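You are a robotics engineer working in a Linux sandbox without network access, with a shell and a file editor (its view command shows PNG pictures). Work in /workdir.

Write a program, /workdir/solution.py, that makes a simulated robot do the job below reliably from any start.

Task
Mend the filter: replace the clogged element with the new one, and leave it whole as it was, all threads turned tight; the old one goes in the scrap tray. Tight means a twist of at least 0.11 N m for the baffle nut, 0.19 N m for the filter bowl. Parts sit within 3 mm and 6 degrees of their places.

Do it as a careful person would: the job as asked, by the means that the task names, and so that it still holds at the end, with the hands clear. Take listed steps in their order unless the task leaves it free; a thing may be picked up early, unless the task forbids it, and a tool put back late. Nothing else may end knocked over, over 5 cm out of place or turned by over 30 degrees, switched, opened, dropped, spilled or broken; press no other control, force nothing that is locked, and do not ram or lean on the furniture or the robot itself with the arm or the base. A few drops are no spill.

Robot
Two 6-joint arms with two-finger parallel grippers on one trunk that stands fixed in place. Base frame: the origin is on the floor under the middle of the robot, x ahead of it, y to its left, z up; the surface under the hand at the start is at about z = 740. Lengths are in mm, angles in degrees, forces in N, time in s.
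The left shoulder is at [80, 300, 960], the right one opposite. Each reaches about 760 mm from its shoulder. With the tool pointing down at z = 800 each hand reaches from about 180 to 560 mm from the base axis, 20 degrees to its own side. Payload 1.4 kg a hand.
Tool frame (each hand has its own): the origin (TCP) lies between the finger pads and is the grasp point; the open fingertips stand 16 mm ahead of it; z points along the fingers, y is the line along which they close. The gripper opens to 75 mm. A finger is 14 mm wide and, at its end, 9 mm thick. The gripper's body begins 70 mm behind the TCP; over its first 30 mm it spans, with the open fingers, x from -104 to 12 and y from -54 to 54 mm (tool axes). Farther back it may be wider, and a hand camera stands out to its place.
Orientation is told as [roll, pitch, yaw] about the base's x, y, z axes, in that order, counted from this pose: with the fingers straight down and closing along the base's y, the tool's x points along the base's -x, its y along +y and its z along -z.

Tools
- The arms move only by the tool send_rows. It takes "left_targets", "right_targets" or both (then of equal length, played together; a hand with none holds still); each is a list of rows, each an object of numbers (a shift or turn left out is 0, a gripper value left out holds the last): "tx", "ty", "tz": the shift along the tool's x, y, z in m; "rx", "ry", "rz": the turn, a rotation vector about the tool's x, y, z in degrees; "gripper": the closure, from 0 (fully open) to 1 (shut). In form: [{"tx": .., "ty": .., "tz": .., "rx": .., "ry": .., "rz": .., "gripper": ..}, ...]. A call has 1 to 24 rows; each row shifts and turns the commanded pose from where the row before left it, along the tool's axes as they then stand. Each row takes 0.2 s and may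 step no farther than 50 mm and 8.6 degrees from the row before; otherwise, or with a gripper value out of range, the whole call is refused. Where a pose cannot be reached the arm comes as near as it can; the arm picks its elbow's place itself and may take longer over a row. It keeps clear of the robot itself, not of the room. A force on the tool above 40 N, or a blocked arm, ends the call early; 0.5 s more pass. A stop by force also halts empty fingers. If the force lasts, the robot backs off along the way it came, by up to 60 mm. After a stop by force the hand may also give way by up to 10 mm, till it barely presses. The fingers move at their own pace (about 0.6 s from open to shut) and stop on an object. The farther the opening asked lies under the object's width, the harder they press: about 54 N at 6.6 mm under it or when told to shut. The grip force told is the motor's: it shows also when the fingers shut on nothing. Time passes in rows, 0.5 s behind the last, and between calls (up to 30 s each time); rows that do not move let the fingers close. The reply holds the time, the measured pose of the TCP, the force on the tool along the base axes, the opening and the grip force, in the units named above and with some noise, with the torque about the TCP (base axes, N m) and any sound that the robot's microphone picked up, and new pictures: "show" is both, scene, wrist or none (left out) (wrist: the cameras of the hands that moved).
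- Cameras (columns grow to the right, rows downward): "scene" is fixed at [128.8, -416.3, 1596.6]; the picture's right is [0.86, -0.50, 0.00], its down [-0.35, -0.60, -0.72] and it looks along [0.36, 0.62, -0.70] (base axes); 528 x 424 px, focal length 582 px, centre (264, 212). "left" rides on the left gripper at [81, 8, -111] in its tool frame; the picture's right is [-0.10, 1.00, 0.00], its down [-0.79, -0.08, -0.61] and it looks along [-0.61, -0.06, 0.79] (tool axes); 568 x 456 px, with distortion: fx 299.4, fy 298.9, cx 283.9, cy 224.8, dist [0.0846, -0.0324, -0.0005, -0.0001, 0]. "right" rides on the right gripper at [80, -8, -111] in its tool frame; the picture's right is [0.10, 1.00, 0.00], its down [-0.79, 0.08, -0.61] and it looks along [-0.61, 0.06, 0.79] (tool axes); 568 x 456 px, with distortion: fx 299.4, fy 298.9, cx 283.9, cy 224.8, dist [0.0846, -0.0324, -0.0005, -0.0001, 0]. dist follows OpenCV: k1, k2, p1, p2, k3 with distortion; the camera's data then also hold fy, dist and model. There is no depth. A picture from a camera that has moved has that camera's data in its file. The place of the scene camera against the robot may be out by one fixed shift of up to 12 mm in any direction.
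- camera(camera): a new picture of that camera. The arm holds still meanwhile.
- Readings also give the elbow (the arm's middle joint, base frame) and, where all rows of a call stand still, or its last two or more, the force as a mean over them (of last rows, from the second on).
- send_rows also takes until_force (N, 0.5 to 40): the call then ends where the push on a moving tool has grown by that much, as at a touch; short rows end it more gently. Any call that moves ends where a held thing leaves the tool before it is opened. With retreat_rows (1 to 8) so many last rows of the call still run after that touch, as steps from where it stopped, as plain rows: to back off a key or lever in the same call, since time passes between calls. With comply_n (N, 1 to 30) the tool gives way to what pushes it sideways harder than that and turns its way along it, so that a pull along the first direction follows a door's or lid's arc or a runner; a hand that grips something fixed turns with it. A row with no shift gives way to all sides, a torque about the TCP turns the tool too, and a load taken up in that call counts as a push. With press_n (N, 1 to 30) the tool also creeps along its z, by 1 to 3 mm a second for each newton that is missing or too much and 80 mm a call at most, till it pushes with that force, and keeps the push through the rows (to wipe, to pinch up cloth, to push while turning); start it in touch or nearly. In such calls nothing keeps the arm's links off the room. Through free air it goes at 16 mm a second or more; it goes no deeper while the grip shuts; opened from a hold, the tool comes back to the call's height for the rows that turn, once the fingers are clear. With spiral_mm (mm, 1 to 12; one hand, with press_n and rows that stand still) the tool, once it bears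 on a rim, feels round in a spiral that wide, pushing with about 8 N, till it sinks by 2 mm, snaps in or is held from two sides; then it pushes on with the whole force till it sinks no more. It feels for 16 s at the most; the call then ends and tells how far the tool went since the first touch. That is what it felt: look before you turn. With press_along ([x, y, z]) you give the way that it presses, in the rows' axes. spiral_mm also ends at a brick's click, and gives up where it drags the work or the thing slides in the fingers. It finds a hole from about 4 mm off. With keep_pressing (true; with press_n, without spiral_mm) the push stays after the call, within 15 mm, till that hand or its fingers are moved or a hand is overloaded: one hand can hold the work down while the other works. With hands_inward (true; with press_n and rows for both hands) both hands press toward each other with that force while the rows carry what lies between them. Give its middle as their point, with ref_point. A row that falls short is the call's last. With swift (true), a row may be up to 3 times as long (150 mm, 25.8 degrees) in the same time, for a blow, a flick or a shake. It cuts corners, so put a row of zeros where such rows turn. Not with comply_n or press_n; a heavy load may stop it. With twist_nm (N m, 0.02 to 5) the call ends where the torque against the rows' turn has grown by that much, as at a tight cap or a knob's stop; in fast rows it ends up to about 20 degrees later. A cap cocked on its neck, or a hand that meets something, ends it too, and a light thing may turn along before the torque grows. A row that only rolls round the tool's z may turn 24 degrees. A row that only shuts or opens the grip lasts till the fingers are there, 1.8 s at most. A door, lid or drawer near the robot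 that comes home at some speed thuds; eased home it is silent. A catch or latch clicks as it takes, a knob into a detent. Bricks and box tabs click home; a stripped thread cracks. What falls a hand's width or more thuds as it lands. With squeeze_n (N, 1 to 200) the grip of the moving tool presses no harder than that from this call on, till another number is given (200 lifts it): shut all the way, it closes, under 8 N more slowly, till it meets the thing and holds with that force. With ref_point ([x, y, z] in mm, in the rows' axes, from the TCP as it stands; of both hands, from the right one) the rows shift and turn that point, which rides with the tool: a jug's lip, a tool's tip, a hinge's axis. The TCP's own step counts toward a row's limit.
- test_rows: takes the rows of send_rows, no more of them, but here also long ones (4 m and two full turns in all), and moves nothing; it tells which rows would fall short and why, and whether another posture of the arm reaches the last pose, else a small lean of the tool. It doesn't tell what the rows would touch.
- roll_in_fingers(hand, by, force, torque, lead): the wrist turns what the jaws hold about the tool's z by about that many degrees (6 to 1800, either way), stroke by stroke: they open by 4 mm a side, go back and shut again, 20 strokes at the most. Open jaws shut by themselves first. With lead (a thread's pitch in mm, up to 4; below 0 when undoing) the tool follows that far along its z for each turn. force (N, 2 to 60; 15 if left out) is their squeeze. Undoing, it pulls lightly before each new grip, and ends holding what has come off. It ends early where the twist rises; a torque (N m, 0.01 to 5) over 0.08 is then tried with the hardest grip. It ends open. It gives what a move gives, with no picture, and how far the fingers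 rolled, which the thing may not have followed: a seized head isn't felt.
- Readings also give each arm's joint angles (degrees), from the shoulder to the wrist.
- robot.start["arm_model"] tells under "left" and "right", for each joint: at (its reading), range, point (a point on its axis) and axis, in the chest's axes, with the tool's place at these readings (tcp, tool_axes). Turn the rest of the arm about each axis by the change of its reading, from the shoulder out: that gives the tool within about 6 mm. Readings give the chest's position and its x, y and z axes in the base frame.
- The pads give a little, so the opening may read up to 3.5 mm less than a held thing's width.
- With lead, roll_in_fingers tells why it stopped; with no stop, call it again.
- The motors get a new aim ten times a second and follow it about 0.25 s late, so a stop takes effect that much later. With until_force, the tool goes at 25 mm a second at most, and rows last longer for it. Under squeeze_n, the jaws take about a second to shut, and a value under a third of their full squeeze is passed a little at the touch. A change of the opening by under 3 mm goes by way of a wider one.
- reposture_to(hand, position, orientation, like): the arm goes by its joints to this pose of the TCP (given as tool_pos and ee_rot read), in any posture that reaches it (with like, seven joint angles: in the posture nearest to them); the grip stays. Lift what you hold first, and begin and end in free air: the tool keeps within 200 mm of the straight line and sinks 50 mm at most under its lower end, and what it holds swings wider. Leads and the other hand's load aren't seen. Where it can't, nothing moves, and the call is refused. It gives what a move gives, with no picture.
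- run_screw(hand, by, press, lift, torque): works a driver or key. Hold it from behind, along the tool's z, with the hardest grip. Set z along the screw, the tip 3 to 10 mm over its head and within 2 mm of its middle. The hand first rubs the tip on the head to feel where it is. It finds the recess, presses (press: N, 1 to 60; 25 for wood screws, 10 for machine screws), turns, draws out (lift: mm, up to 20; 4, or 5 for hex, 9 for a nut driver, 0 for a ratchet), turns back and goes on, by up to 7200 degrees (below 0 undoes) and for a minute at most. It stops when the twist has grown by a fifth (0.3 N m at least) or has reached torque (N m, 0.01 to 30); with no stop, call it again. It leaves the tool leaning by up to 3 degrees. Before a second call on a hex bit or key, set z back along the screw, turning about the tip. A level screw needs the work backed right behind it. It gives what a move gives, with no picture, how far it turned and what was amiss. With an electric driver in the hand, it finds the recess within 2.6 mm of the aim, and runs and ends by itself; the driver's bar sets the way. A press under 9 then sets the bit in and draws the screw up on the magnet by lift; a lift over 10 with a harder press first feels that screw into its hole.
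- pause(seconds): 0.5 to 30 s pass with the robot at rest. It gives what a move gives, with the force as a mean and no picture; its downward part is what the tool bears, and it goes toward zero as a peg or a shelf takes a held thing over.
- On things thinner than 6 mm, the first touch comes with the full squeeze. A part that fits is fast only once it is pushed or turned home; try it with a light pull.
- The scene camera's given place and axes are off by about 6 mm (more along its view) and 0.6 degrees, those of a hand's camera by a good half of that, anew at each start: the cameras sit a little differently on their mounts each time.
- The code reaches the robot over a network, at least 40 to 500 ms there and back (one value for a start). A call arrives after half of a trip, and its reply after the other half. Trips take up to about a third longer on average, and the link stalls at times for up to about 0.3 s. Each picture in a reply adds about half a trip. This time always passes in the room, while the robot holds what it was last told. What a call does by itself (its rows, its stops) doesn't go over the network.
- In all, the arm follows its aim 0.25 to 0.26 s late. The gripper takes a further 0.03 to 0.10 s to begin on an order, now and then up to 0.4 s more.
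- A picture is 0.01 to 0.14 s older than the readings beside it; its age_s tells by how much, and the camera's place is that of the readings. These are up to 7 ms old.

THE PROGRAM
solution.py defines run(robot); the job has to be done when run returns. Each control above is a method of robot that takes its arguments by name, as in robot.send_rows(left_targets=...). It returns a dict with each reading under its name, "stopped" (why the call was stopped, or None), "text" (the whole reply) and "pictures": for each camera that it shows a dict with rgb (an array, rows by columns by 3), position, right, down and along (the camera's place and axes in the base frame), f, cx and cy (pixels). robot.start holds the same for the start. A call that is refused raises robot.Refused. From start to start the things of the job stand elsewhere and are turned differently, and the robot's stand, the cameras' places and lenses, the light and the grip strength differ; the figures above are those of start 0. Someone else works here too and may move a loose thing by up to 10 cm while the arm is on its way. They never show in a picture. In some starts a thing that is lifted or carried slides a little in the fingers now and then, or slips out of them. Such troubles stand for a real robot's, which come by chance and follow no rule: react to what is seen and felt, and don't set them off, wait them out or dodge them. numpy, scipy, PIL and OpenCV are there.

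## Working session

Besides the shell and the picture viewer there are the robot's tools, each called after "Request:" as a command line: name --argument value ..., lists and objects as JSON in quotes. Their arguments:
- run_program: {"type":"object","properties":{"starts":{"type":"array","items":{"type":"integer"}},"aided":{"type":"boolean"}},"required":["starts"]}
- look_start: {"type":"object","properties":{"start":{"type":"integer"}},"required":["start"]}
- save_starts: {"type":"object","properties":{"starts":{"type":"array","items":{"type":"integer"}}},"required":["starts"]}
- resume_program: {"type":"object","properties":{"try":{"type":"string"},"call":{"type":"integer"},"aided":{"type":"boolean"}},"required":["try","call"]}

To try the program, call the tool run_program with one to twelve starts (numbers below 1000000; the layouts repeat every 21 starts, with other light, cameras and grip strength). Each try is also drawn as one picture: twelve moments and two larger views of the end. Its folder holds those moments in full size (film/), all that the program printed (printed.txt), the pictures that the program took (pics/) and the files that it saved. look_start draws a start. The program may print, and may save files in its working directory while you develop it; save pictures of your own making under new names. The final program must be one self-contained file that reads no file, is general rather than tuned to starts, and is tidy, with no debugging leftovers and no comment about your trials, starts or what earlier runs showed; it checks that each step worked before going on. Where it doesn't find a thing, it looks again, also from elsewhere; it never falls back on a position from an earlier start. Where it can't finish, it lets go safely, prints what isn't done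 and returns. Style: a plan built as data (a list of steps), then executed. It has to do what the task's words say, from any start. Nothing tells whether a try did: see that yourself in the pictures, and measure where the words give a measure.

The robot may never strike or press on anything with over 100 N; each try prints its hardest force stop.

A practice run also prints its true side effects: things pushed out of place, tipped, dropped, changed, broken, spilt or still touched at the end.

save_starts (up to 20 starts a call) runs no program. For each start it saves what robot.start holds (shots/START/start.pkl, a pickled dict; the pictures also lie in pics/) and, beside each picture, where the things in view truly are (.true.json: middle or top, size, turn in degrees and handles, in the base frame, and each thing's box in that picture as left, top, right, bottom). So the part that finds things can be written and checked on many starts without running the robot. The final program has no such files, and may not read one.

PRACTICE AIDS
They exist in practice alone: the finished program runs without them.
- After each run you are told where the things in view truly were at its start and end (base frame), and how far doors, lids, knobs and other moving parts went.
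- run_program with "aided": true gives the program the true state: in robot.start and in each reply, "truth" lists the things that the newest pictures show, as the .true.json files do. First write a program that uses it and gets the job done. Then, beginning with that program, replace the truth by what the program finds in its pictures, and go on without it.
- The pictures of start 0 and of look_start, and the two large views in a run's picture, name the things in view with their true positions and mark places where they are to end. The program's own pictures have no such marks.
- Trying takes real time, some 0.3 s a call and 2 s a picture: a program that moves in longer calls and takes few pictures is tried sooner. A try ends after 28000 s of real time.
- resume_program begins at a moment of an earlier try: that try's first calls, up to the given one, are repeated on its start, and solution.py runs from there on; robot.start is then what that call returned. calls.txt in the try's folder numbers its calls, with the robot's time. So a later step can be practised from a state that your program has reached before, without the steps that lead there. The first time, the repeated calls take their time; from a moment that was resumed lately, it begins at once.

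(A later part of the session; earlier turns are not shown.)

```bash
cd /workdir && cat parts/p2_arm.py parts/p3_models.py
```

```text
# ------------------------------------------------------------------ the hand

class Trouble(Exception):
    """A step did not work."""


def finger_outline(width):
    edges = []
    for s in (-1, 1):
        def at(x, thickness, z):
            return x, s * (width / 2 + thickness), z
        edges += [line(at(6.6, 3.23, 12.5), at(6.6, 7.35, -10.7), (0, s, 0), LIGHT, 10),
                  line(at(6.6, 8.27, -13.65), at(6.6, 19.97, -41.7), (0, s, 0), LIGHT, 12),
                  line(at(-13.4, 0.84, 10.5), at(-23.5, 0.84, -3), (0, -s, 0), LIGHT, 6),
                  line(at(-23.5, 0.84, -3), at(-37.3, 0.84, -25), (0, -s, 0), LIGHT, 8),
                  line(at(6.6, 0.5, 15), at(6.6, 2, 15), UP, LIGHT, 3)]
    return [(np.concatenate(edges), [])]


def hand_solids(width):
    """Fingers and body as convex solids in the tool's frame."""
    tip = [(7, 0, 15), (7, 3, 15), (-8, 0, 16), (-8, 3, 16), (7, 8, -12), (7, 0, -12), (-29, 0, -12)]
    root = [(7, 0, -12), (7, 8, -12), (-29, 0, -12), (7, 25, -51), (7, 27, -60), (7, 0, -60), (-55, 0, -60),
            (-55, 27, -60)]
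    fingers = [(np.array(part) + [0, width / 2, 0]) * [1, s, 1] for part in (tip, root) for s in (-1, 1)]
    return fingers + [block(56, 56, -100, -56) - [44, 0, 0]]


def hand_balls(width):
    """Balls (x, y, z, radius) round the fingers, the body, the camera and its line of sight."""
    half = width / 2
    fingers = [(x, s * (half + y), z, r) for x, y, z, r in ((0, 2, 10, 7), (-6, 3, -4, 12), (-12, 6, -25, 18),
                                                            (-22, 10, -48, 24)) for s in (-1, 1)]
    body = [(x, y, -80, 28) for x in (-80, -46, -14) for y in (-30, 30)] + [(-44, 0, -130, 50), (-44, 0, -190, 50)]
    camera = [(81, 0, -120, 35), (30, 0, -125, 30), (60, 0, -83, 12), (40, 0, -55, 12), (20, 0, -27, 12)]
    return np.array(fingers + body + camera, float)


def row(pose, twist):
    shift, rotation = twist.reshape(2, 3) @ pose[:3, :3]
    return dict(zip(("tx", "ty", "tz", "rx", "ry", "rz"), np.r_[shift / 1000, rotation].tolist()))


class Arm:
    """One arm: its kinematics, the error of its readings, and moves that allow for its friction."""

    STIFFNESS = np.radians([80.0, 80.0, 80.0, 10.0, 10.0, 10.0])  # N m per degree
    BAND = np.array([0.2, 1.25, 0.85, 0.65, 0.6, 0.5])
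    FINE = np.array([0.04, 0.05, 0.06, 0.12, 0.12, 0.2])
    SCALE = np.array([1, 1, 1, 3.5, 3.5, 3.5])
    MARGIN, STRAIGHT = 7.0, 28.0
    TRIMMERS = [1, 3, 4]

    def __init__(self, robot, side):
        self.robot, self.side = robot, side
        start = robot.start
        model = start["arm_model"][side]
        real = self.real = norm(model["axis"], axis=1) > 0.5
        chest = frame(start["chest position"], np.array(start["chest axes"]).T)
        self.zero = np.array(model["at"])[real]
        self.limits = np.array(model["range"])[real] + [self.MARGIN, -self.MARGIN]
        self.pivots = apply(chest, np.array(model["point"])[real])
        self.axes = np.array(model["axis"])[real] @ chest[:3, :3].T
        self.axes /= norm(self.axes, axis=1, keepdims=True)
        self.rest = self.aim = self.told(start)
        self.q = self.aim_q = self.zero
        self.load, self.grip = None, np.eye(4)
        self.error = np.zeros(18)
        self.doubt = np.diag(np.r_[np.full(6, 0.5), 6, 6, 6, 2.5, 2.5, 2.5, 1.5, 1.5, 1.5, 1.5, 1.5, 1.5] ** 2)
        self.seen_q = self.zero
        self.mount = inv(self.rest) @ Shot(start["pictures"][side]).pose
        self.read(start)

    def told(self, reply):
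        lean = Rotation.from_euler("xyz", reply[self.side + "_ee_rot"], degrees=True).as_matrix()
        return frame(reply[self.side + "_tool_pos"], lean @ DOWN_TOOL)

    def read(self, reply):
        self.reply = reply
        q = np.array(reply[self.side + "_joint angles"])[self.real]
        pose, jacobian = self.forward(q)
        self.q = q + self.step(jacobian, gap(pose, self.told(reply)), 16)
        self.width = reply[self.side + "_width"]

    def forward(self, q):
        """The tool's pose by the motors, and its twist per degree of each joint."""
        chain, axes, pivots = np.eye(4), [], []
        for axis, pivot, angle in zip(self.axes, self.pivots, q - self.zero):
            axes.append(chain[:3, :3] @ axis)
            pivots.append(apply(chain, pivot))
            rotation = turn(axis * angle)
            chain = chain @ frame(pivot - rotation @ pivot, rotation)
        pose = chain @ self.rest
        return pose, np.c_[np.radians(np.cross(axes, pose[:3, 3] - np.array(pivots))), axes].T

    def error_basis(self, q):
        """The reading's error is made of joint offsets, a twist fixed in the room and one fixed in the tool."""
        pose, jacobian = self.forward(q)
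        return pose, jacobian, np.c_[jacobian, np.eye(6), np.kron(np.eye(2), pose[:3, :3])]

    def true_forward(self, q):
        pose, jacobian, basis = self.error_basis(q)
        return shifted(pose, basis @ self.error), jacobian

    @property
    def pose(self):
        return self.true_forward(self.q)[0]

    def step(self, jacobian, miss, damping):
        jacobian = self.SCALE[:, None] * jacobian
        return np.linalg.solve(jacobian.T @ jacobian + damping * np.eye(6), jacobian.T @ (self.SCALE * miss))

    def joints(self, goal, q):
        """The joint angles near q that truly give the pose, or None."""
        for _ in range(30):
            pose, jacobian = self.true_forward(q)
            miss = gap(pose, goal)
            if norm(self.SCALE * miss) < 0.02:
                return q if q[2] > self.STRAIGHT else None
            step = self.step(jacobian, miss, 0.01)
            q = (q + step * min(1, 25 / np.abs(step).max())).clip(*self.limits.T)
        return None

    def reaches(self, poses):
        q = self.zero
        for pose in poses:
            q = self.joints(pose, q)
            if q is None:
                return False
        return True

    def keeps_clear(self, poses):
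        """Asks the robot whether the arm gets through the poses without meeting the robot itself."""
        aim, q, rows = self.aim, self.zero, []
        for pose in poses:
            q = self.joints(pose, q)
            if q is None:
                return False
            rows.append(row(aim, gap(aim, self.forward(q)[0])))
            aim = self.forward(q)[0]
        text = self.robot.test_rows(**{self.side + "_targets": rows})["text"]
        note_text(text)
        return "would meet" not in text

    def radial(self, point):
        return heading(point - self.pivots[0])

    @property
    def twist(self):
        """The torque about the upright that acts on the tool."""
        return self.reply[self.side + "_ft_torque"][2]

    def call(self, rows, wait=0, **options):
        rows = rows + [{"tx": 0.0} for _ in range(wait)]
        for first in range(0, len(rows), 24):
            self.read(self.robot.send_rows(**{self.side + "_targets": rows[first:first + 24]}, **options))
            note(self, self.reply)
            if self.reply["stopped"]:
                raise Trouble(f"the {self.side} arm stopped: {self.reply['stopped']}")
            if "out of reach" in self.reply["text"]:
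                raise Trouble(f"the {self.side} arm fell short")
            if self.load and self.width < self.load.width - 7:
                raise Trouble(f"the {self.load.name} slipped out of the fingers")

    def sync(self):
        """Makes the motors' aim known, by setting it to where the tool is."""
        self.aim, self.aim_q = self.told(self.reply), self.q
        self.read(self.robot.reposture_to(hand=self.side, position=self.reply[self.side + "_tool_pos"],
                                          orientation=self.reply[self.side + "_ee_rot"],
                                          like=self.reply[self.side + "_joint angles"]))
        note(self, self.reply)

    def rows_to(self, q):
        """Rows that take the motors' aim to these joint angles."""
        twist = gap(self.aim, self.forward(q)[0])
        count = int(max(norm(twist[:3]) / 48, norm(twist[3:]) / 8.5)) + 1
        rows = []
        for _ in range(count):
            rows.append(row(self.aim, twist / count))
            self.aim = shifted(self.aim, twist / count)
        self.aim_q = q
        return rows

    def lean(self, q, force):
        """How far the aims must lie beyond q for the tool to push with this force."""
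        return np.degrees(self.forward(q)[1][:3].T @ force) / 1000 / self.STIFFNESS

    def follow(self, poses, wait=2, push=0.0, jaws=None, squeeze=200):
        """Sets the jaws, then moves through the poses, pushing down with push newtons.

        Each joint's aim leads it by its friction.
        """
        path, skipped = [self.q], 0
        for pose in poses:
            q = self.joints(pose, path[-1])
            if q is None:
                skipped += 1
            else:
                path, skipped = path + list(np.linspace(path[-1], q, skipped + 2)[1:]), 0
        if skipped:
            raise Trouble(f"a pose is out of the {self.side} arm's reach")
        rows = [] if jaws is None else [{"gripper": 1 - jaws / 75}]
        sense, run = np.zeros(6), np.zeros(6)
        for before, q in zip(path, path[1:]):
            step = q - before
            run = np.where(run * step > 0, run + step, step)
            sense = np.where(np.abs(run) > self.FINE, np.sign(run), 0.5 * sense)
            rows += self.rows_to(q + sense * self.BAND + self.lean(q, -push * UP))
        self.call(rows, wait, **({} if jaws is None else {"squeeze_n": squeeze}))

    def move(self, *goals, speed=25.0, **options):
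        """Moves along straight lines from goal to goal; speed is the length of a row."""
        poses = [self.pose]
        for goal in goals:
            start, twist = poses[-1], gap(poses[-1], goal)
            count = int(max(norm(twist[:3]) / speed, norm(twist[3:]) / 7.3)) + 1
            poses += [shifted(start, twist * (i + 1) / count) for i in range(count)]
        self.follow(poses[1:], **options)

    def trim(self, point, goal, within=0.35, tries=5):
        """Brings a point of the tool to the goal by three joints, while friction holds the others."""
        breakaway = {sense: 0.85 * sense * self.BAND for sense in (-1, 1)}
        for _ in range(tries):
            pose, jacobian = self.true_forward(self.q)
            here = apply(pose, point)
            lead = self.aim_q - self.q
            if norm((goal - here) * [1, 1, 0.4]) < within or np.abs(lead).max() > 2.5:
                break
            for sense in (-1, 1):
                breakaway[sense] = np.where(sense * lead > 0.5 * self.BAND, lead, breakaway[sense])
            motion = jacobian[:3] + np.cross(np.radians(jacobian[3:].T), here - pose[:3, 3]).T
            step = np.zeros(6)
            step[self.TRIMMERS] = np.linalg.solve(motion[:, self.TRIMMERS], goal - here)
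            lead = np.where(step > 0, breakaway[1], breakaway[-1]) * (np.abs(step) > 0.5 * self.FINE)
            self.call(self.rows_to(self.q + step + lead), wait=1)

    def sink(self, depth):
        """Lowers the tool by the shoulder alone; what stops it early is pressed on softly."""
        step = depth / -self.forward(self.q)[1][2, 1]
        self.call(self.rows_to(self.q + np.eye(6)[1] * (self.BAND[1] + step / 2))
                  + self.rows_to(self.q + np.eye(6)[1] * (self.BAND[1] + step)), wait=2)

    def relax(self):
        self.call(self.rows_to(self.q))

    def jaws(self, width, squeeze=200):
        self.follow([], wait=1, jaws=width, squeeze=squeeze)

    def look(self):
        shot = Shot(self.robot.camera(camera=self.side)["pictures"][self.side])
        shot.pose = self.pose @ self.mount
        shot.hidden = shot.cover([apply(inv(self.mount), s) for s in hand_solids(self.width)], 3)
        note_shot(self, shot)
        return shot

    def find_fingers(self, shot):
        """Sets the camera's place on the hand from where the fingers show."""
        hidden, shot.hidden = shot.hidden, np.zeros_like(shot.hidden)
        mount = self.mount
        fit = Fit(shot, lambda eye: finger_outline(self.width), lambda x: inv(mount @ frame(x[:3], turn(x[3:]))),
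                  np.diag([2.5, 2.5, 5, 0.3, 0.3, 0.3]) ** 2, reach=20)
        shot.hidden = hidden
        note_fit("fingers", fit)
        if fit.share > 0.85:
            self.mount = inv(fit.view(fit.x))
        return fit.share > 0.85

    def locate(self, shot, outline, place, reach=14):
        """Corrects the arm's readings from a picture of a fixed thing that stands at place."""
        pose, _, basis = self.error_basis(self.q)
        guess = shifted(pose, basis @ self.error)
        drift = min(np.abs(self.q - self.seen_q).max() / 40, 1.0)
        doubt = self.doubt.copy()
        doubt[:12, :12] += np.diag([0.12] * 6 + [0.6, 0.6, 0.6, 0.12, 0.12, 0.12]) ** 2 * (1 + 4 * drift)
        covariance = basis @ doubt @ basis.T
        fit = Fit(shot, outline, lambda x: inv(shifted(guess, x) @ self.mount) @ place, covariance, reach)
        note_fit("locate", fit)
        if fit.share < 0.65 or fit.count < 22:
            return False
        gain = doubt @ basis.T @ inv(covariance)
        self.error = self.error + gain @ fit.x
        self.doubt = doubt - gain @ (covariance - inv(fit.prior + fit.information)) @ gain.T
        self.seen_q = self.q
        shot.pose = self.pose @ self.mount
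        return True


# ------------------------------------------------------------------ the things

TILT = 30.0  # lean of the fingers; it keeps the hand's body over the filter
HEAD = [block(29, 29, 5, 57), block(34, 21, 5, 36), block(10, 50, 24, 44)]


def filter_outline(eye, cover=()):
    """The filter's plate, label and socket, less what solids cover; the origin is on the table under its axis."""
    plate = []
    for side, depth, half in ((0, 40, 60), (180, 40, 60), (90, 60, 40), (270, 60, 40)):
        out, along = level(side), level(side + 90) * (half - 2)
        if eye @ out > depth + 0.15 * eye[2]:
            plate.append(line(out * depth - along, out * depth + along, out, RED + 0.3 * LIGHT, int(half * 0.4)))
        else:
            top = out * depth + 4.8 * UP
            plate.append(line(top - along, top + along, out, RED, int(half * 0.4)))
    layers = [(np.concatenate(plate), HEAD + [drum(27, 55, 68), drum(17, 60, 112), *cover]),
              (arc(23.2, 67.4, heading(eye), 115, (1, 0), LIGHT, 30), [drum(13, 64, 96), *cover])]
    if -eye[0] - 28 > 0.3 * norm(eye - [-28, 0, 46]):
        label = [line((-28.4, -19, z), (-28.4, 19, z), s * UP, -LIGHT, 10) for z, s in ((41.1, -1), (51.7, 1))]
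        label += [line((-28.4, s * 21.4, 42.5), (-28.4, s * 21.4, 50), (0, s, 0), -LIGHT, 4) for s in (-1, 1)]
        layers.append((np.concatenate(label), []))
    return layers


def bowl_outline(eye):
    """The bowl's blue ring and black knob; the origin is at its open end."""
    front = heading(eye)
    ring = [arc(26.25, 9.85, front, 70, (0, -1), -BLUE, 16), arc(23.8, 28.2, front, 70, (0, 1), -BLUE, 16),
            flanks(eye, 26.25, 12, 26, -BLUE, 6)]
    knob = [flanks(eye, 5.5, 84, 91, LIGHT, 3), arc(5.5, 82.8, front, 50, (0, -1), LIGHT, 3),
            arc(5.5, 91.9, front + 180, 50, (0, 1), LIGHT, 3)]
    return [(np.concatenate(ring + knob), [])]


def seated_bowl_outline(eye):
    return [(carried(frame(BOWL.seat * UP), edges), []) for edges, _ in bowl_outline(eye - BOWL.seat * UP)]


def whole_outline(eye):
    return filter_outline(eye, [drum(27, 55, 142)]) + seated_bowl_outline(eye)


def shaded(eye):
    """Close to the camera a thing lies in the hand's shadow, and may be lighter or darker than its background."""
    return norm(eye) < 200


def nut_outline(eye):
    front, mix = heading(eye), ANY if shaded(eye) else LIGHT
    return [(np.concatenate([arc(15.2, 0, front, 80, (1, -1), mix, 20), flanks(eye, 15.83, 2, 11, mix, 4),
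                             arc(15.2, 12.7, front + 180, 80, (1, 1), mix, 20)]), [])]


def tube_outline(eye, mixes):
    """An element's top face, bore and wall."""
    front = heading(eye)
    near_top, far_top, wall = (ANY, ANY, ANY) if shaded(eye) else mixes
    edges = [arc(12.5, 32, front, 80, (1, 0), near_top, 11), arc(12.5, 32, front + 180, 100, (1, 0), far_top, 13),
             arc(8.4, 32, front, 180, (1, 0), LIGHT, 8 if shaded(eye) else 16),
             arc(12.5, 0, front, 75, (1, -1), wall, 12), flanks(eye, 12.5, 2, 28, wall, 6)]
    return [(np.concatenate(edges), [])]


def element_outline(eye):
    return tube_outline(eye, (-LIGHT, WARM - LIGHT, WARM))


def clogged_outline(eye):
    return tube_outline(eye, (ANY, LIGHT, LIGHT))


@dataclass(frozen=True)
class Thread:
    entry: float  # height of the part's foot where the thread begins
    pitch: float
    torque: float  # what it is tightened to, well above what the task asks


@dataclass(frozen=True)
class Part:
    name: str
    outline: Callable
    radius: float
    height: float
    width: float  # between the fingers
    hold: float  # height of the grasp point over the foot
    squeeze: float
    seat: float  # height of the foot when it sits on the filter
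    play: float  # how far off the axis it may look when it is seated
    stages: tuple  # heights of the foot at which it is centred on its way down onto the filter
    thread: Thread = None

    @property
    def opening(self):
        return min(self.width + 29, 75)

    def grasp(self, foot, yaw, tilt=TILT):
        """The tool's pose for gripping the part; its axis then runs through the fingers' tips."""
        return tool_at(foot + self.hold * UP - 3 * level(yaw), yaw, tilt)


BOWL = Part("bowl", bowl_outline, 26.3, 92, 46.3, 49, 28, 58, 1.2, (116, 84, 70), Thread(64, 2, 0.45))
NUT = Part("baffle nut", nut_outline, 15.9, 12.7, 31, 19.5, 25, 95.7, 1.0, (112, 105), Thread(101.7, 1, 0.3))
CLOGGED = Part("clogged element", clogged_outline, 12.5, 32, 25, 26, 14, 63.7, 2.0, ())
ELEMENT = Part("new element", element_outline, 12.5, 32, 25, 26, 14, 63.7, 2.0, (110, 80, 70))
```

```bash
cd /workdir && cat parts/p4_bench.py
```

```text
# ------------------------------------------------------------------ the bench

def disc(centre, radius):
    """Points that cover a level disc."""
    return np.array([centre + r * level(a) for r in np.linspace(3, radius, 5) for a in range(0, 360, 20)])


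def shows_only(shot, surface, points):
    """Whether the picture shows nothing but this surface at the points."""
    marked, seen = shot.marks(points, shot.surfaces()[surface])
    return seen.mean() > 0.3 and marked.sum() > 0.9 * seen.sum()


def spot_filter(shot):
    """The whole filter's pose, if the picture shows it."""
    for spot in likely_spots(shot, seated_bowl_outline, 2):
        bowl = fit_near(shot, seated_bowl_outline, frame(spot), [8, 8, 1, 1, 1, 0.01], 6)
        if bowl.share > 0.8 and bowl.count > 35:
            spot = np.r_[bowl.pose[:2, 3], TABLE]
            yaws = heading(spot - shot.pose[:3, 3]) + np.arange(-90, 91, 10)
            fits = [fit_near(shot, whole_outline, frame(spot, turn(yaw * UP)), [5, 5, 4, 2, 2, 6], 0) for yaw in yaws]
            best = max(fits, key=lambda fit: fit.merit)
            if best.share > 0.75 and best.count > 70:
                return frame(np.r_[best.pose[:2, 3], TABLE], turn(heading(best.pose[:3, 0]) * UP))
    return None


def standing(shot, part, spot, share=0.6):
    """Where the part's foot is, if the picture shows it standing on the table near the spot."""
    fit = fit_near(shot, part.outline, frame(spot), [8, 8, 4, 2, 2, 0.01], 20)
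    foot = fit.pose[:3, 3]
    front = heading(shot.pose[:3, 3] - foot)
    around = np.array([foot + (part.radius + 7) * level(front + a) for a in range(-90, 91, 10)])
    bare, seen = shot.marks(around, shot.surfaces()["table"])
    return foot if fit.share > share and fit.count > 40 * share and bare.sum() >= 0.5 * seen.sum() else None


def spot_part(shot, part):
    feet = (standing(shot, part, spot, 0.75) for spot in likely_spots(shot, part.outline))
    return next((foot for foot in feet if foot is not None), None)


class Bench:
    """A map of the table from above: where it is bare, and what stands on it."""

    CELL = 5.0
    TRAY = np.array([140.0, 110.0, 35.0])

    def __init__(self):
        ticks = np.arange(100, 900, self.CELL), np.arange(-650, 650, self.CELL), [TABLE]
        self.cells = np.stack(np.meshgrid(*ticks, indexing="ij"), -1)[:, :, 0]
        self.bare = np.zeros(self.cells.shape[:2], bool)
        self.paper = np.zeros_like(self.bare)
        self.filter = self.tray = None
        self.fitted = [CLOGGED, NUT, BOWL]
        self.spots = {}

    def add(self, shot):
        surfaces = shot.surfaces()
        self.bare |= shot.marks(self.cells, surfaces["table"])[0]
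        glass = shot.cover([apply(inv(shot.pose) @ self.filter, drum(32, 0, 160))]) > 0
        behind = apply(inv(self.filter), self.cells)[..., 0] > 40
        self.paper |= behind & shot.marks(self.cells, surfaces["paper"] & ~glass)[0]

    def update(self, shot):
        """Follows the parts on the table that have been moved."""
        for part, spot in self.spots.items():
            if standing(shot, part, spot) is None:
                foot = spot_part(shot, part)
                self.spots[part] = spot if foot is None or apart(foot, spot) > 130 else foot

    def spot_tray(self, shot):
        """The tray's pose, if the picture shows all of it: where both its foot and its rim look red."""
        red = shot.surfaces()["tray"]
        layers = [shot.marks(self.cells + height * UP, red)[0] for height in (0, self.TRAY[2])]
        joined = cv2.dilate((layers[0] & layers[1]).astype(np.uint8), np.ones((3, 3)), iterations=4)
        count, labels = cv2.connectedComponents(joined)
        for label in range(1, count):
            points = self.cells[layers[0] & layers[1] & (labels == label)][:, :2]
            centre, size, yaw = cv2.minAreaRect(points.astype(np.float32))
            if size[0] < size[1]:
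                size, yaw = size[::-1], yaw + 90
            note_text(f"tray? {centre} {size} {yaw} {len(points)}")
            if np.abs(size - self.TRAY[:2]).max() < 16 and len(points) > 200:
                return frame([*centre, TABLE], turn(yaw * UP))
        return None

    def within(self, pose, half_x, half_y):
        return (np.abs(apply(inv(pose), self.cells)[..., :2]) < [half_x, half_y]).all(-1)

    def depth(self, mask):
        """How far each cell lies inside the mask."""
        return cv2.distanceTransform(mask.astype(np.uint8), cv2.DIST_L2, 5) * self.CELL

    def heights(self, but=None):
        """The height of what stands on each cell; the leaflet rises steeply from its edge."""
        paper = cv2.morphologyEx((self.paper & ~self.bare).astype(np.uint8), cv2.MORPH_OPEN, np.ones((4, 4)))
        paper = cv2.morphologyEx(paper, cv2.MORPH_CLOSE, np.ones((25, 25)))
        bare = cv2.morphologyEx(self.bare.astype(np.uint8), cv2.MORPH_OPEN, np.ones((5, 5)))
        heights = paper * np.minimum(4 * self.depth(bare == 0), 280)
        stack = max([104] + [part.seat + part.height for part in self.fitted])
        things = [(self.within(self.filter, 40, 60), 6), (self.within(self.filter, 36, 52), 45),
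                  (self.within(self.filter, 29, 29), 68),
                  (apart(self.cells, self.filter[:3, 3]) < (27 if BOWL in self.fitted else 17), stack)]
        things += [(apart(self.cells, spot) < part.radius + 2, part.height)
                   for part, spot in self.spots.items() if part is not but]
        if self.tray is not None:
            things.append((self.within(self.tray, *self.TRAY[:2] / 2 + 3), self.TRAY[2]))
        for mask, height in things:
            heights = np.maximum(heights, mask * height)
        return heights

    def clearance(self, heights, poses, width):
        """The least gap between the hand at these poses and what stands on the table."""
        near = (heights > 0) & (apart(self.cells, poses[-1][:3, 3]) < 260)
        balls = hand_balls(width)
        centres = np.concatenate([apply(pose, balls[:, :3]) for pose in poses])[:, None]
        above = np.maximum(centres[..., 2] - TABLE - heights[near], 0)
        gaps = np.hypot(apart(centres, self.cells[near]), above).min(1, initial=1e3)
        return (gaps - np.tile(balls[:, 3], len(poses))).min()

    def free_spots(self, part, shoulder):
        """Bare places to set a part down, first those that are roomy and near both the filter and the shoulder."""
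        room = self.depth(self.bare & (self.heights(part) == 0)) - part.radius
        away = apart(self.cells, self.filter[:3, 3])
        others = [apart(self.cells, spot) for other, spot in self.spots.items() if other is not part]
        merit = np.minimum(room, 55) + 0.5 * np.min(others + [0 * room + 120], 0)
        merit -= 0.15 * away + 0.2 * np.abs(apart(self.cells, shoulder) - 400)
        merit[(room < 20) | (away < 100 + 0.75 * part.height) | (away > 300)] = -np.inf
        while merit.max() > -np.inf:
            spot = self.cells[np.unravel_index(merit.argmax(), merit.shape)]
            merit[apart(self.cells, spot) < 25] = -np.inf
            yield spot
```

```bash
cd /workdir && cat parts/p5_job.py
```

```text
# ------------------------------------------------------------------ the job

SWING = 65.0  # half of a turning stroke
TRAVEL = 180.0  # height over the table at which the tool clears everything but the leaflet
SURVEY = [(450, 100), (450, -70), (450, 270), (450, -240), (330, 0), (560, 150), (560, -150), (330, 180), (330, -180)]


def hover(pose, lift):
    """The pose drawn back and up, so that the camera still sees its place."""
    return shifted(pose, lift * (UP - 0.5 * level(heading(-pose[:3, 0]))))


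def orbit(pose, centre, by, rise=0.0):
    """Poses that turn the tool about the upright through centre."""
    count = int(abs(by) / 7.3) + 1
    return [frame(centre + share * rise * UP, turn(share * by * UP)) @ frame(-centre) @ pose
            for share in np.arange(1, count + 1) / count]


def holding_at(grip, foot, yaw):
    """The tool's pose at which the held part stands upright with its foot there."""
    rotation = tool_at(foot, yaw, np.degrees(np.arctan2(-grip[0, 2], -grip[2, 2])))[:3, :3]
    return frame(foot - rotation @ grip[:3, 3], rotation)


class Job:
    """The actions of the plan. Each one skips what is done already, so that a step can be tried again."""

    def __init__(self, robot):
        self.robot = robot
        self.arms = [Arm(robot, side) for side in ("left", "right")]
        self.worker = self.arms[0]
        self.active = None
        self.bench = Bench()
        self.scrapped = False

    @property
    def axis(self):
        return self.bench.filter[:3, 3]

    def holder(self, part):
        return next((arm for arm in self.arms if arm.load is part), None)

    # ---- moving about

    def rest(self, arm):
        self.travel(arm, tool_at([290, np.sign(arm.pivots[0, 1]) * 320, TABLE + 240], 0, 15))
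        self.active = None

    def make_room(self, arm):
        """Gives the bench to one arm at a time."""
        if self.active not in (None, arm):
            self.rest(self.active)
        self.active = arm

    def travel(self, arm, goal, **options):
        """Goes up, across and down to the goal."""
        self.make_room(arm)
        high = [hover(pose, max(TABLE + TRAVEL - pose[2, 3], 0)) for pose in (arm.pose, goal)]
        arm.move(*high, goal, speed=30, **options)

    # ---- looking

    def locate(self, arm, reach=14):
        """Takes a picture and corrects the arm's readings by where it shows the filter."""
        shot, place = arm.look(), self.bench.filter
        cover = [drum(27, 55, 156)] if BOWL in self.bench.fitted else []
        if arm.load:
            cover.append(apply(inv(place) @ arm.pose @ arm.grip, drum(arm.load.radius + 1, 0, arm.load.height)))
        for wide in (reach, 44):
            if arm.locate(shot, lambda eye: filter_outline(eye, cover), place, wide):
                return shot
        raise Trouble("the filter isn't where it was")

    def peer(self, point):
        """A picture of the table round the point from high above, or None where no arm gets there."""
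        for arm in sorted(self.arms, key=lambda arm: apart(arm.pivots[0], point) - 120 * (arm is self.active)):
            yaw = arm.radial(point)
            pose = tool_at(np.r_[point[:2], TABLE + 250] - 100 * level(yaw), yaw, 15)
            if arm.reaches([pose]):
                self.travel(arm, pose)
                shot = arm.look()
                if self.bench.filter is not None:
                    arm.locate(shot, whole_outline if BOWL in self.bench.fitted else filter_outline,
                               self.bench.filter, 36)
                    self.bench.add(shot)
                    self.bench.update(shot)
                return shot
        return None

    def hunt(self, name, spot_it, hint=None):
        """Looks round the bench, nearest to the hint first, till spot_it finds the thing in a picture."""
        points = [np.array([x, y, TABLE]) for x, y in SURVEY]
        if hint is not None:
            points = [hint] + sorted(points, key=lambda point: apart(point, hint))
        for point in points:
            shot = self.peer(point)
            found = None if shot is None else spot_it(shot)
            if found is not None:
                return found
        raise Trouble(f"the {name} can't be found")

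    def on_filter(self, shot, part, height):
        """The part's pose in the filter's frame, if the picture shows it there near that height."""
        front = turn(heading(self.axis - shot.pose[:3, 3]) * UP)
        fit = fit_near(shot, part.outline, frame(self.axis + height * UP, front), [1.5, 1.5, 4, 1.5, 1.5, 0.01])
        return frame(-self.axis) @ fit.pose if fit.share > 0.6 else None

    def check_grip(self, arm, shot, firm=False):
        """Finds how the part lies in the fingers; firm expects it where it was, unless the picture says no."""
        searches = [([0.5, 0.3, 0.5, 0.3, 0.5, 0.01], 0)] * firm + [([4, 1, 4, 1, 4, 0.01], 20)]
        for spread, reach in searches:
            fit = fit_near(shot, arm.load.outline, arm.pose @ arm.grip, spread, reach)
            if fit.share > 0.6:
                arm.grip = inv(arm.pose) @ fit.pose
                return

    # ---- the survey

    def get_ready(self):
        for arm in self.arms:
            arm.sync()
            arm.move(shifted(arm.pose, [-30, 0, 70]))
            self.rest(arm)
            if not any(arm.find_fingers(arm.look()) for _ in range(3)):
                print(f"The {arm.side} camera doesn't show the fingers clearly.")

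    def find_filter(self):
        if self.bench.filter is None:
            self.bench.filter = self.hunt("filter", spot_filter)

    def map_bench(self):
        """Maps the table round the filter, and finds the tray and the new element."""
        bench = self.bench
        for offset in ((-40, 150, 0), (-70, 0, 0), (-40, -150, 0)):
            shot = self.peer(apply(bench.filter, offset))
            if shot is not None:
                tray, element = bench.spot_tray(shot), spot_part(shot, ELEMENT)
                bench.tray = bench.tray if tray is None else tray
                if element is not None:
                    bench.spots[ELEMENT] = element
        if bench.tray is None:
            bench.tray = self.hunt("scrap tray", bench.spot_tray)
        if ELEMENT not in bench.spots:
            bench.spots[ELEMENT] = self.hunt(ELEMENT.name, lambda shot: spot_part(shot, ELEMENT))

    def choose_worker(self):
        """Of the arms that can turn the threads, the one nearer to the tray does the work."""
        able = [arm for arm in self.arms if all(
            arm.reaches(orbit(self.grasp_on_filter(arm, part, part.seat, SWING), self.axis, -2 * SWING))
            for part in (BOWL, NUT))]
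        if not able:
            raise Trouble("no arm reaches round the filter")
        self.worker = min(able, key=lambda arm: apart(arm.pivots[0], self.bench.tray[:3, 3]))

    # ---- taking and setting down

    def grasp_on_filter(self, arm, part, height, swing=0.0):
        return part.grasp(self.axis + height * UP, arm.radial(self.axis) + swing)

    def close_on(self, arm, part, foot):
        arm.jaws(0, part.squeeze)
        if abs(arm.width - part.width) > 5:
            raise Trouble(f"the fingers missed the {part.name}")
        self.take_up(arm, part, foot)

    def take_up(self, arm, part, foot):
        arm.load, arm.grip = part, inv(arm.pose) @ frame(foot, turn(heading(-arm.pose[:3, 0]) * UP))

    def let_go(self, arm, width):
        arm.load = None
        arm.jaws(width)

    def best_pose(self, part, options):
        """Of (cost, arm, pose), the arm and pose that leave the most room round the hand and can be reached."""
        heights = self.bench.heights(part)
        rated = []
        for cost, arm, pose in options:
            poses = [hover(pose, lift) for lift in (110, 45, 0)]
            room = self.bench.clearance(heights, poses, part.opening)
            if room > 2:
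                rated.append((cost - min(room, 25), arm, poses))
        for merit, arm, poses in sorted(rated, key=lambda option: option[0]):
            path = [hover(poses[-1], TRAVEL - part.hold)] + poses + [shifted(poses[-1], 60 * UP)]
            if arm.reaches(path):
                self.make_room(arm)
                if arm.keeps_clear(path + [shifted(pose, -12 * level(heading(pose[:3, 3]))) for pose in path]):
                    note_text(f"best_pose {arm.side} merit {merit:.1f} at {poses[-1][:3, 3]} yaw {heading(-poses[-1][:3, 0]):.0f} tilt {np.degrees(np.arccos(-poses[-1][2, 2])):.0f}")
                    return arm, poses[-1]
        return None

    def fetch(self, part):
        """Picks the part up from the table, with an arm that can bring it to the filter."""
        bench = self.bench
        if self.holder(part) or part in bench.fitted:
            return
        spot = bench.spots[part] = self.hunt(part.name, lambda shot: spot_part(shot, part), bench.spots.get(part))
        options = [(0.05 * abs(swing) + 0.5 * abs(tilt - TILT) + 4 * (arm is not self.worker), arm,
                    part.grasp(spot, arm.radial(spot) + swing, tilt))
                   for arm in ([self.worker] if part.thread else self.arms) for tilt in (TILT, 20, 38)
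                   if arm.reaches([part.grasp(self.axis + z * UP, arm.radial(self.axis), tilt) for z in (130, part.seat)])
                   for swing in range(-75, 76, 15)]
        choice = self.best_pose(part, options)
        if choice is None:
            raise Trouble(f"no hand can get at the {part.name}")
        arm, grasp = choice
        self.travel(arm, hover(grasp, 120), jaws=part.opening)
        arm.sync()
        for lift in (part.height - part.hold + 30, 0, None):
            foot = standing(arm.look(), part, spot)
            if foot is None:
                raise Trouble(f"the {part.name} has been moved")
            grasp, spot = shifted(grasp, foot - spot), foot
            if lift is None:
                arm.trim(np.zeros(3), grasp[:3, 3] + UP, within=1.2, tries=3)
            else:
                arm.move(shifted(hover(grasp, lift), 4 * UP), speed=12 if lift else 7)
        self.close_on(arm, part, spot)
        del bench.spots[part]
        arm.move(shifted(arm.pose, 25 * UP), speed=10)
        self.check_grip(arm, arm.look())

    def set_down(self, arm, spot, yaw, surface):
        """Stands the held part on the spot, if that is still free, and draws back."""
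        part = arm.load
        self.travel(arm, hover(holding_at(arm.grip, spot, yaw), 130))
        for lift in (60, 8):
            shot = arm.look()
            self.check_grip(arm, shot)
            if lift > 50 and not shows_only(shot, surface, disc(spot, part.radius + 8)):
                return False
            arm.move(hover(holding_at(arm.grip, spot, yaw), lift), speed=15)
        arm.move(holding_at(arm.grip, spot - 4 * UP, yaw), speed=4)
        arm.relax()
        self.let_go(arm, part.opening)
        arm.move(hover(arm.pose, 80), speed=15)
        return True

    def set_aside(self, part):
        bench, arm = self.bench, self.holder(part)
        if arm is None:
            return
        for spot in bench.free_spots(part, arm.pivots[0]):
            choice = self.best_pose(part, [(0.05 * abs(swing), arm, holding_at(arm.grip, spot, arm.radial(spot) + swing))
                                           for swing in range(-45, 46, 15)])
            if choice and self.set_down(arm, spot, heading(-choice[1][:3, 0]), "table"):
                foot = standing(arm.look(), part, spot)
                bench.spots[part] = spot if foot is None else foot
                if foot is None:
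                    raise Trouble(f"the {part.name} doesn't stand where it was put")
                return
        raise Trouble(f"there is no room for the {part.name}")

    def scrap(self, part):
        """Stands the part in the tray and sees that it is there."""
        bench, arm = self.bench, self.holder(part)
        if self.scrapped:
            return
        for _ in range(3):
            spots = [apply(bench.tray, (x, y, 4)) for x in (0, -25, 25) for y in (0, -12, 12)]
            spots = [spot for spot in spots if arm.reaches(
                [hover(holding_at(arm.grip, spot, arm.radial(spot)), lift) for lift in (150, 60, 0)])]
            if spots and self.set_down(arm, spots[0], arm.radial(spots[0]), "tray"):
                self.scrapped = not shows_only(arm.look(), "tray", disc(spots[0] + 10 * UP, 25))
                if not self.scrapped:
                    raise Trouble(f"the {part.name} isn't in the tray")
                return
            bench.tray = self.hunt("scrap tray", bench.spot_tray, bench.tray[:3, 3])
        raise Trouble("the tray is out of reach")

    # ---- work on the filter

    def reach_for(self, part):
        """Brings the open fingers round a part on the filter, and tells at what height it sits."""
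        arm = self.worker
        height = part.seat
        self.travel(arm, hover(self.grasp_on_filter(arm, part, height), 75), jaws=part.opening)
        arm.sync()
        for lift in (30, 0):
            pose = self.on_filter(self.locate(arm, 30), part, height)
            if part.thread and pose is not None:
                height = np.clip(pose[2, 3], part.seat, part.thread.entry)
            arm.move(hover(self.grasp_on_filter(arm, part, height), lift), speed=12)
        self.locate(arm)
        return height

    def regrip(self, part, height, swing):
        """Opens the fingers and swings them round the part; returns the pose for the next grip."""
        arm = self.worker
        grasp = self.grasp_on_filter(arm, part, height, swing)
        arm.load = None
        arm.move(grasp, jaws=part.opening if arm.width < part.opening - 5 else None)
        return grasp

    def is_free(self, arm):
        """Pulls lightly at the gripped part; one that is off its thread comes along."""
        before = arm.pose
        for lift in (8, 16):
            arm.follow([shifted(before, (lift - 4) * UP), shifted(before, lift * UP)])
            note_text(f"rise {arm.pose[2, 3] - before[2, 3]:.1f}")
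            if arm.pose[2, 3] - before[2, 3] > 3.5 + lift / 4:
                return True
        arm.follow([before], wait=1)
        return False

    def unscrew(self, part, height):
        arm, thread = self.worker, part.thread
        rise = thread.pitch * 2 * SWING / 360
        for stroke in range(int(1.6 * (thread.entry - part.seat) / rise)):
            grasp = self.regrip(part, height, -SWING)
            if stroke % 4 == 0:
                arm.sync()
                self.locate(arm)
                arm.trim(np.zeros(3), grasp[:3, 3], within=1.2, tries=2)
            arm.follow(orbit(grasp, self.axis, 2 * SWING, rise), wait=1, jaws=0, squeeze=part.squeeze)
            if abs(arm.width - part.width) > 5:
                raise Trouble(f"the fingers missed the {part.name}")
            height = min(height + rise, thread.entry)
            if height > thread.entry - 1.5:
                self.take_up(arm, part, self.axis + height * UP)
                if self.is_free(arm):
                    return
        raise Trouble(f"the {part.name} doesn't come off")

    def take_off(self, part):
        """Frees a part from the filter and lifts it clear."""
        bench, arm = self.bench, self.worker
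        if part not in bench.fitted:
            return
        height = self.reach_for(part)
        if part.thread:
            self.unscrew(part, height)
        else:
            arm.trim(np.zeros(3), self.grasp_on_filter(arm, part, height)[:3, 3], within=1.0)
            self.close_on(arm, part, self.axis + height * UP)
        yaw = heading(-arm.pose[:3, 0])
        arm.move(holding_at(arm.grip, self.axis + 122 * UP, yaw), speed=8, wait=0)
        bench.fitted.remove(part)
        arm.move(holding_at(arm.grip, self.axis + 130 * UP, arm.radial(self.axis)))
        self.check_grip(arm, self.locate(arm))

    def foot_of(self, arm):
        """Looks at the held part and the filter; tells where the part's foot is from the filter's origin."""
        self.check_grip(arm, self.locate(arm), firm=True)
        note_text(f"foot {(arm.pose @ arm.grip)[:3, 3] - self.axis}")
        note_truth(self.robot)
        return (arm.pose @ arm.grip)[:3, 3] - self.axis

    def feel_in(self, arm, yaw):
        """Sinks the held part, and slides it toward the axis under a light push till it has dropped in."""
        part = arm.load
        rest = part.thread.entry if part.thread else part.seat
        arm.sink(self.foot_of(arm)[2] - rest + 1.5)
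        for _ in range(5):
            foot = self.foot_of(arm)
            off = foot * [1, 1, 0]
            if norm(off) < part.play and foot[2] < rest + 0.9:
                return True
            if norm(off) > 5:
                break
            beyond = -off * min(2.2, 4.5 / norm(off))
            arm.follow([holding_at(arm.grip, self.axis + max(rest, foot[2] - 3) * UP + beyond * share, yaw)
                        for share in np.linspace(0, 1, 4)], push=1.0)
        return False

    def put_on(self, part):
        """Lowers the held part onto the filter till it rests there, centred."""
        arm = self.holder(part)
        if part in self.bench.fitted:
            return
        radial = arm.radial(self.axis)
        yaw = radial + (10 if part.thread else np.clip(wrapped(heading(self.bench.filter[:3, 0]) - radial), -25, 25))
        self.travel(arm, hover(holding_at(arm.grip, self.axis + 125 * UP, yaw), 30))
        arm.sync()
        self.check_grip(arm, self.locate(arm, 30))
        arm.move(holding_at(arm.grip, self.axis + 126 * UP, yaw), speed=12)
        self.check_grip(arm, self.locate(arm))
        for stages in [part.stages] + [part.stages[-1:]] * 3:
            for height in stages:
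                arm.move(holding_at(arm.grip, self.axis + (height + 2) * UP, yaw), speed=5)
                for _ in range(3):
                    foot = self.foot_of(arm)
                    if norm(foot[:2]) < 1.3:
                        break
                    arm.trim(arm.grip[:3, 3], self.axis + min(foot[2], height + 2) * UP, tries=1)
            if self.feel_in(arm, yaw) and (not part.thread or self.start_thread(arm, yaw)):
                self.bench.fitted.append(part)
                return
            arm.move(shifted(arm.pose, 6 * UP), speed=4)
        raise Trouble(f"the {part.name} doesn't go into its place")

    def start_thread(self, arm, yaw):
        """Turns the seated part under a light push; tells whether its thread has taken."""
        start = holding_at(arm.grip, self.axis + arm.load.thread.entry * UP, yaw)
        arm.follow(orbit(start, self.axis, arm.radial(self.axis) - SWING - yaw), push=2.0)
        self.foot_of(arm)
        if self.is_free(arm):
            arm.move(holding_at(arm.grip, self.axis + (arm.load.stages[-1] + 6) * UP, heading(-arm.pose[:3, 0])))
            arm.move(holding_at(arm.grip, self.axis + (arm.load.stages[-1] + 6) * UP, yaw))
            return False
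        return True

    def leave_seated(self, part):
        """Lets go of a part on the filter and sees that it sits in its place."""
        arm = self.active
        arm.relax()
        self.let_go(arm, part.opening)
        if part.thread:
            self.regrip(part, part.seat + 1, 0)
        arm.move(hover(arm.pose, 14), speed=8)
        pose = self.on_filter(self.locate(arm), part, part.seat)
        note_text(f"seated {None if pose is None else pose[:3, 3]}")
        note_truth(self.robot)
        if pose is None or norm(pose[:2, 3]) > 2.5 or abs(pose[2, 3] - part.seat) > 2:
            raise Trouble(f"the {part.name} doesn't sit in its place")

    def run_down(self, part):
        """Turns the part down, with a grip so light that it slips before the thread could strip."""
        arm, thread = self.worker, part.thread
        drop = thread.pitch * 2 * SWING / 360
        height = thread.entry - drop / 2
        for stroke in range(int((height - part.seat) / drop - 0.6)):
            grasp = self.regrip(part, height, SWING)
            if stroke % 4 == 0:
                arm.sync()
                self.locate(arm)
                arm.trim(np.zeros(3), grasp[:3, 3], within=1.2, tries=2)
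            arm.follow(orbit(grasp, self.axis, -2 * SWING, -drop), jaws=0, squeeze=10)
            height -= drop
            if arm.twist > 0.15:
                return

    def tighten(self, part):
        """Turns on in short steps till the thread resists with the full torque."""
        arm = self.worker
        for _ in range(6):
            grasp = self.regrip(part, part.seat + 0.5, SWING)
            self.locate(arm)
            arm.trim(np.zeros(3), grasp[:3, 3], within=1.0, tries=2)
            arm.jaws(0, part.squeeze)
            left = 2 * SWING
            while left > 0:
                step = 18 if arm.twist < 0.1 else 8 if arm.twist < 0.2 else 4
                poses = orbit(grasp, self.axis, -step)
                arm.follow(poses, wait=3)
                grasp, left = poses[-1], left - step
                if arm.twist > part.thread.torque:
                    return
        raise Trouble(f"the {part.name} doesn't get tight")
```

```bash
cd /workdir && cat parts/dbg.py dev/lib.py dev/steps.py dev/res.sh dev/mk.sh dev/e12.py dev/sh.py dev/lay.py; ls runs | tail -30
```

```text
import pickle, os
np.set_printoptions(precision=2, suppress=True, linewidth=220)
LOG = []
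SHOTS = []
QUIET = [False]


def note(arm, reply):
    h = arm.side
    r = {k: v for k, v in reply.items() if k not in ("pictures",)}
    LOG.append(dict(side=h, q=arm.q.copy(), aim=arm.aim_q.copy(), pose=arm.pose, reply=r, error=arm.error.copy()))
    extra = [x for x in reply["text"].split("\n") if not x.startswith(("left_", "right_", "time", "chest", "left joints", "right joints"))]
    if not QUIET[0] or extra or reply["stopped"]:
        print(f"  {arm.robot.count} t={reply['time']:.1f} {h[0]} p={arm.pose[:3, 3]} lead={arm.aim_q - arm.q} F={reply[h + '_force']} T={reply[h + '_ft_torque']} w={arm.width} g={reply[h + '_grasp_force']}", reply["stopped"] or "", extra or "")


def note_shot(arm, shot):
    shot.index = len(SHOTS)
    SHOTS.append(dict(side=arm.side, shot=dict(vars(shot), channels=None), q=arm.q.copy(), width=arm.width, mount=arm.mount, told=arm.forward(arm.q)[0], pose=arm.pose, time=arm.reply["time"], truth=getattr(arm.robot, "last_truth", None), fits=[]))


def note_fit(name, fit):
    if fit.share > .5 or name != "near": print(f"  fit#{getattr(fit.shot, 'index', -1)} {name} x={fit.x} share={fit.share:.2f} n={fit.count} merit={fit.merit:.2f}")
    if hasattr(fit.shot, "index"):
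        SHOTS[fit.shot.index]["fits"].append((name, fit.view(fit.x), getattr(fit, "debug", None), fit.share))


class Spy:
    def __init__(self, robot):
        self.robot, self.start, self.Refused = robot, robot.start, robot.Refused
        self.last_truth = robot.start.get("truth")
        self.count = 0

    def __getattr__(self, name):
        def call(**kw):
            r = getattr(self.robot, name)(**kw)
            self.count += 1
            if "truth" in r:
                self.last_truth = r["truth"]
            return r
        return call


def truth(robot, name):
    for t in robot.last_truth or []:
        if t["name"] == name and "centre" in t:
            return t


def show_truth(robot, *names):
    for n in names:
        t = truth(robot, n)
        if t:
            print("  TRUTH", n, t["centre"], "yaw", t["yaw"], "tilt", t["tilt"], t["foot_top_z"])


def dump(**more):
    pickle.dump(dict(log=LOG, shots=SHOTS, **more), open("log.pkl", "wb"))


def checkpoint(name, robot, state):
    class P(pickle.Pickler):
        def persistent_id(self, o):
            if o is robot: return ("robot", "")
            if isinstance(o, Part): return ("global", next(k for k in ("BOWL", "NUT", "CLOGGED", "ELEMENT") if globals()[k] is o))
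            if isinstance(o, type) and o.__name__ in CLASSES: return ("global", o.__name__)
    with open(f"cp_{name}.pkl", "wb") as f:
        P(f).dump((robot.count, state))
    print(f"CHECKPOINT {name} call {robot.count}")


def resume(path, robot):
    import glob
    class U(pickle.Unpickler):
        def persistent_load(self, k):
            return robot if k[0] == "robot" else globals()[k[1]]
    count, state = U(open(glob.glob("/workdir/runs/" + path)[0], "rb")).load()
    if robot is not None:
        robot.count = count
    return state


CLASSES = ("Arm", "Job", "Bench")


def restore(path, robot):
    import glob
    robot.count, state = pickle.load(open(glob.glob("/workdir/runs/" + path)[0], "rb"))
    def build(o):
        if isinstance(o, dict) and "__class__" in o:
            new = object.__new__(globals()[o["__class__"]])
            vars(new).update({k: build(v) for k, v in o.items() if k != "__class__"}, robot=robot)
            return new
        return {k: build(v) for k, v in o.items()} if isinstance(o, dict) else [build(v) for v in o] if isinstance(o, list) else o
    return build(state)


def note_text(text):
    print("   ", text)


def note_truth(robot):
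    print("  TRUTH", *[f"{t['name']} {t['centre']} y{t['yaw']} t{t['tilt']} {t['foot_top_z']} |" for t in robot.last_truth or [] if "centre" in t and t["name"] in ("baffle nut", "filter bowl", "element", "clogged element") and t["centre"][2] > 795])
import pickle,sys,glob
for f in sorted(glob.glob('/workdir/parts/p*.py'))+['/workdir/parts/dbg.py']: exec(compile(open(f).read(),f,'exec'))
class Fake:
    def __init__(s,start): s.start=start
def start_of(n): return pickle.load(open(f'/workdir/shots/{n}/start.pkl','rb'))
def load(run):
    d=pickle.load(open(glob.glob(f'/workdir/runs/{run}*/log.pkl')[0],'rb'))
    return d
def shot_of(rec):
    v=rec['shot'];s=Shot(dict(rgb=v['rgb'],f=v['focal'][0],fy=v['focal'][1],cx=v['centre'][0],cy=v['centre'][1],dist=v['dist'],right=v['pose'][:3,0],down=v['pose'][:3,1],along=v['pose'][:3,2],position=v['pose'][:3,3]));s.hidden=v['hidden'];return s
def draw(rgb,Es,k=3,box=None,txt=''):
    im=cv2.resize((255*(rgb/255)**.7).astype(np.uint8),None,fx=k,fy=k,interpolation=cv2.INTER_CUBIC)
    for uv,col in Es:
        for p in uv:
            if np.abs(p).max()<2000: cv2.circle(im,tuple(np.round(((p+.5)*k-.5)*8).astype(int)),7,col,-1,cv2.LINE_AA,3)
    im=im if box is None else im[int(box[1]*k):int(box[3]*k),int(box[0]*k):int(box[2]*k)].copy()
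    cv2.putText(im,txt,(3,14),0,.5,(255,255,0),1);return im
def sheet(ims,n,name='/workdir/dev/z.png'):
    ims=list(ims)+[np.zeros_like(ims[0])]*(-len(ims)%n)
    cv2.imwrite(name,np.vstack([np.hstack(ims[i:i+n]) for i in range(0,len(ims),n)])[...,::-1])
def dots(debug):
    if debug is None: return []
    a,b,g=debug;return [(a[g],(0,255,0)),(a[~g],(255,0,0))]


def setup(robot):
    S = restore("008*/cp_nut_off.pkl", robot)
    a, place = S["a"], S["place"]
    class F: start = pickle.load(open("/workdir/shots/3/start.pkl", "rb"))
    job = Job(F)
    a.real = job.arms[1].real
    job.robot = job.arms[1].robot = robot
    job.arms[0] = job.worker = job.active = a
    a.load, a.grip = NUT, inv(tool_at(18 * UP, 0, 30))
    b = job.bench
    b.filter, b.fitted, b.spots = place, [CLOGGED], {BOWL: np.array([282., -49, 740])}
    a.sync()
    return job, a


STEPS = [("map_bench",), ("set_aside", NUT), ("take_off", CLOGGED), ("scrap", CLOGGED), ("fetch", ELEMENT), ("put_on", ELEMENT), ("leave_seated", ELEMENT),
         ("fetch", NUT), ("put_on", NUT), ("run_down", NUT), ("tighten", NUT), ("leave_seated", NUT),
         ("fetch", BOWL), ("put_on", BOWL), ("run_down", BOWL), ("tighten", BOWL), ("leave_seated", BOWL)]


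def go(robot, job, first):
    for i, (name, *args) in enumerate(STEPS):
        if i >= first:
            checkpoint(f"{i}", robot, job)
            print("=====", i, name, [x.name for x in args])
            getattr(job, name)(*args)
    job.rest(job.active)


# res.sh run step : make a program that resumes at a checkpoint
cd /workdir; cat dev/steps.py > dev/e12.py; cat >> dev/e12.py <<EE
def run(robot):
    robot = Spy(robot)
    try:
        job = resume("$1*/cp_$2.pkl", robot)
        go(robot, job, $2)
    finally:
        dump()
EE
sh dev/mk.sh dev/e12.py; grep "CHECKPOINT $2 " runs/$1*/printed.txt
cd /workdir; cat parts/p[1-5]*.py parts/dbg.py "$@" > solution.py; python3 -m py_compile solution.py


def setup(robot):
    S = restore("008*/cp_nut_off.pkl", robot)
    a, place = S["a"], S["place"]
    class F: start = pickle.load(open("/workdir/shots/3/start.pkl", "rb"))
    job = Job(F)
    a.real = job.arms[1].real
    job.robot = job.arms[1].robot = robot
    job.arms[0] = job.worker = job.active = a
    a.load, a.grip = NUT, inv(tool_at(18 * UP, 0, 30))
    b = job.bench
    b.filter, b.fitted, b.spots = place, [CLOGGED], {BOWL: np.array([282., -49, 740])}
    a.sync()
    return job, a


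STEPS = [("map_bench",), ("set_aside", NUT), ("take_off", CLOGGED), ("scrap", CLOGGED), ("fetch", ELEMENT), ("put_on", ELEMENT), ("leave_seated", ELEMENT),
         ("fetch", NUT), ("put_on", NUT), ("run_down", NUT), ("tighten", NUT), ("leave_seated", NUT),
         ("fetch", BOWL), ("put_on", BOWL), ("run_down", BOWL), ("tighten", BOWL), ("leave_seated", BOWL)]


def go(robot, job, first):
    for i, (name, *args) in enumerate(STEPS):
        if i >= first:
            checkpoint(f"{i}", robot, job)
            print("=====", i, name, [x.name for x in args])
            getattr(job, name)(*args)
    job.rest(job.active)


def run(robot):
    robot = Spy(robot)
    try:
        job = resume("022*/cp_12.pkl", robot)
        go(robot, job, 12)
    finally:
        dump()
# sh.py run ncols scale x0 y0 x1 y1 dots idx...
import sys;sys.path.insert(0,'/workdir/dev')
from lib import *
d=load(sys.argv[1]);n=int(sys.argv[2]);k=float(sys.argv[3]);box=list(map(int,sys.argv[4:8]));ims=[]
for i in map(int,sys.argv[9:]):
    r=d['shots'][i];ims.append(draw(r['shot']['rgb'],[e for f in r['fits'] for e in dots(f[2])] if sys.argv[8]=='1' else [],k,box,f"{i} t={r['time']}"))
sheet(ims,n)
import json,glob,numpy as np,cv2
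def things(n):
    T={}
    for k in (n,n+21):
        for f in glob.glob(f'/workdir/shots/{k}/pics/*.true.json'):
            j=json.load(open(f));j=j['things'] if isinstance(j,dict) and 'things' in j else j
            for t in j:
                if 'centre' in t or 'middle' in t: T[t['name']]=t
    return T
if __name__=='__main__':
  ims=[]
  for n in range(21):
    im=np.full((420,330,3),255,np.uint8);P=lambda p:(int((p[0])*.35),int((500-p[1])*.35))
    T=things(n)
    for nm,t in T.items():
        c=t.get('centre',t.get('middle'));s=t['size'];y=np.radians(t['yaw']);R=np.array([[np.cos(y),-np.sin(y)],[np.sin(y),np.cos(y)]])
        pts=np.array([P(np.array(c[:2])+R@[i*s[0]/2,j*s[1]/2]) for i,j in ((1,1),(1,-1),(-1,-1),(-1,1))])
        cv2.polylines(im,[pts],True,{'element':(0,160,0),'scrap tray':(0,0,255),'filter bowl':(255,0,0),'leaflet':(0,0,0)}.get(nm,(170,170,170)),1)
    for s in (1,-1): cv2.circle(im,P((60,300*s)),4,(0,0,0));cv2.circle(im,P((60,300*s)),int(600*.35),(220,220,220));cv2.circle(im,P((397,300*s)),3,(255,0,255))
    cv2.putText(im,str(n),(5,15),0,.5,0);ims.append(im)
    print(n,[ (nm,T[nm].get('centre')[:2],T[nm]['yaw']) for nm in ('element','leaflet') if nm in T])
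  cv2.imwrite('/workdir/dev/z.png',np.vstack([np.hstack(ims[i:i+7]) for i in (0,7,14)]))
003_start2
004_start2
005_start5
006_start2
007_start2
008_start3
009_start3
010_start3
011_start3
012_start3
013_start3
014_start3
015_start3
016_start3
017_start3
018_start3
019_start3
020_start3
021_start3
022_start3
023_start3
```

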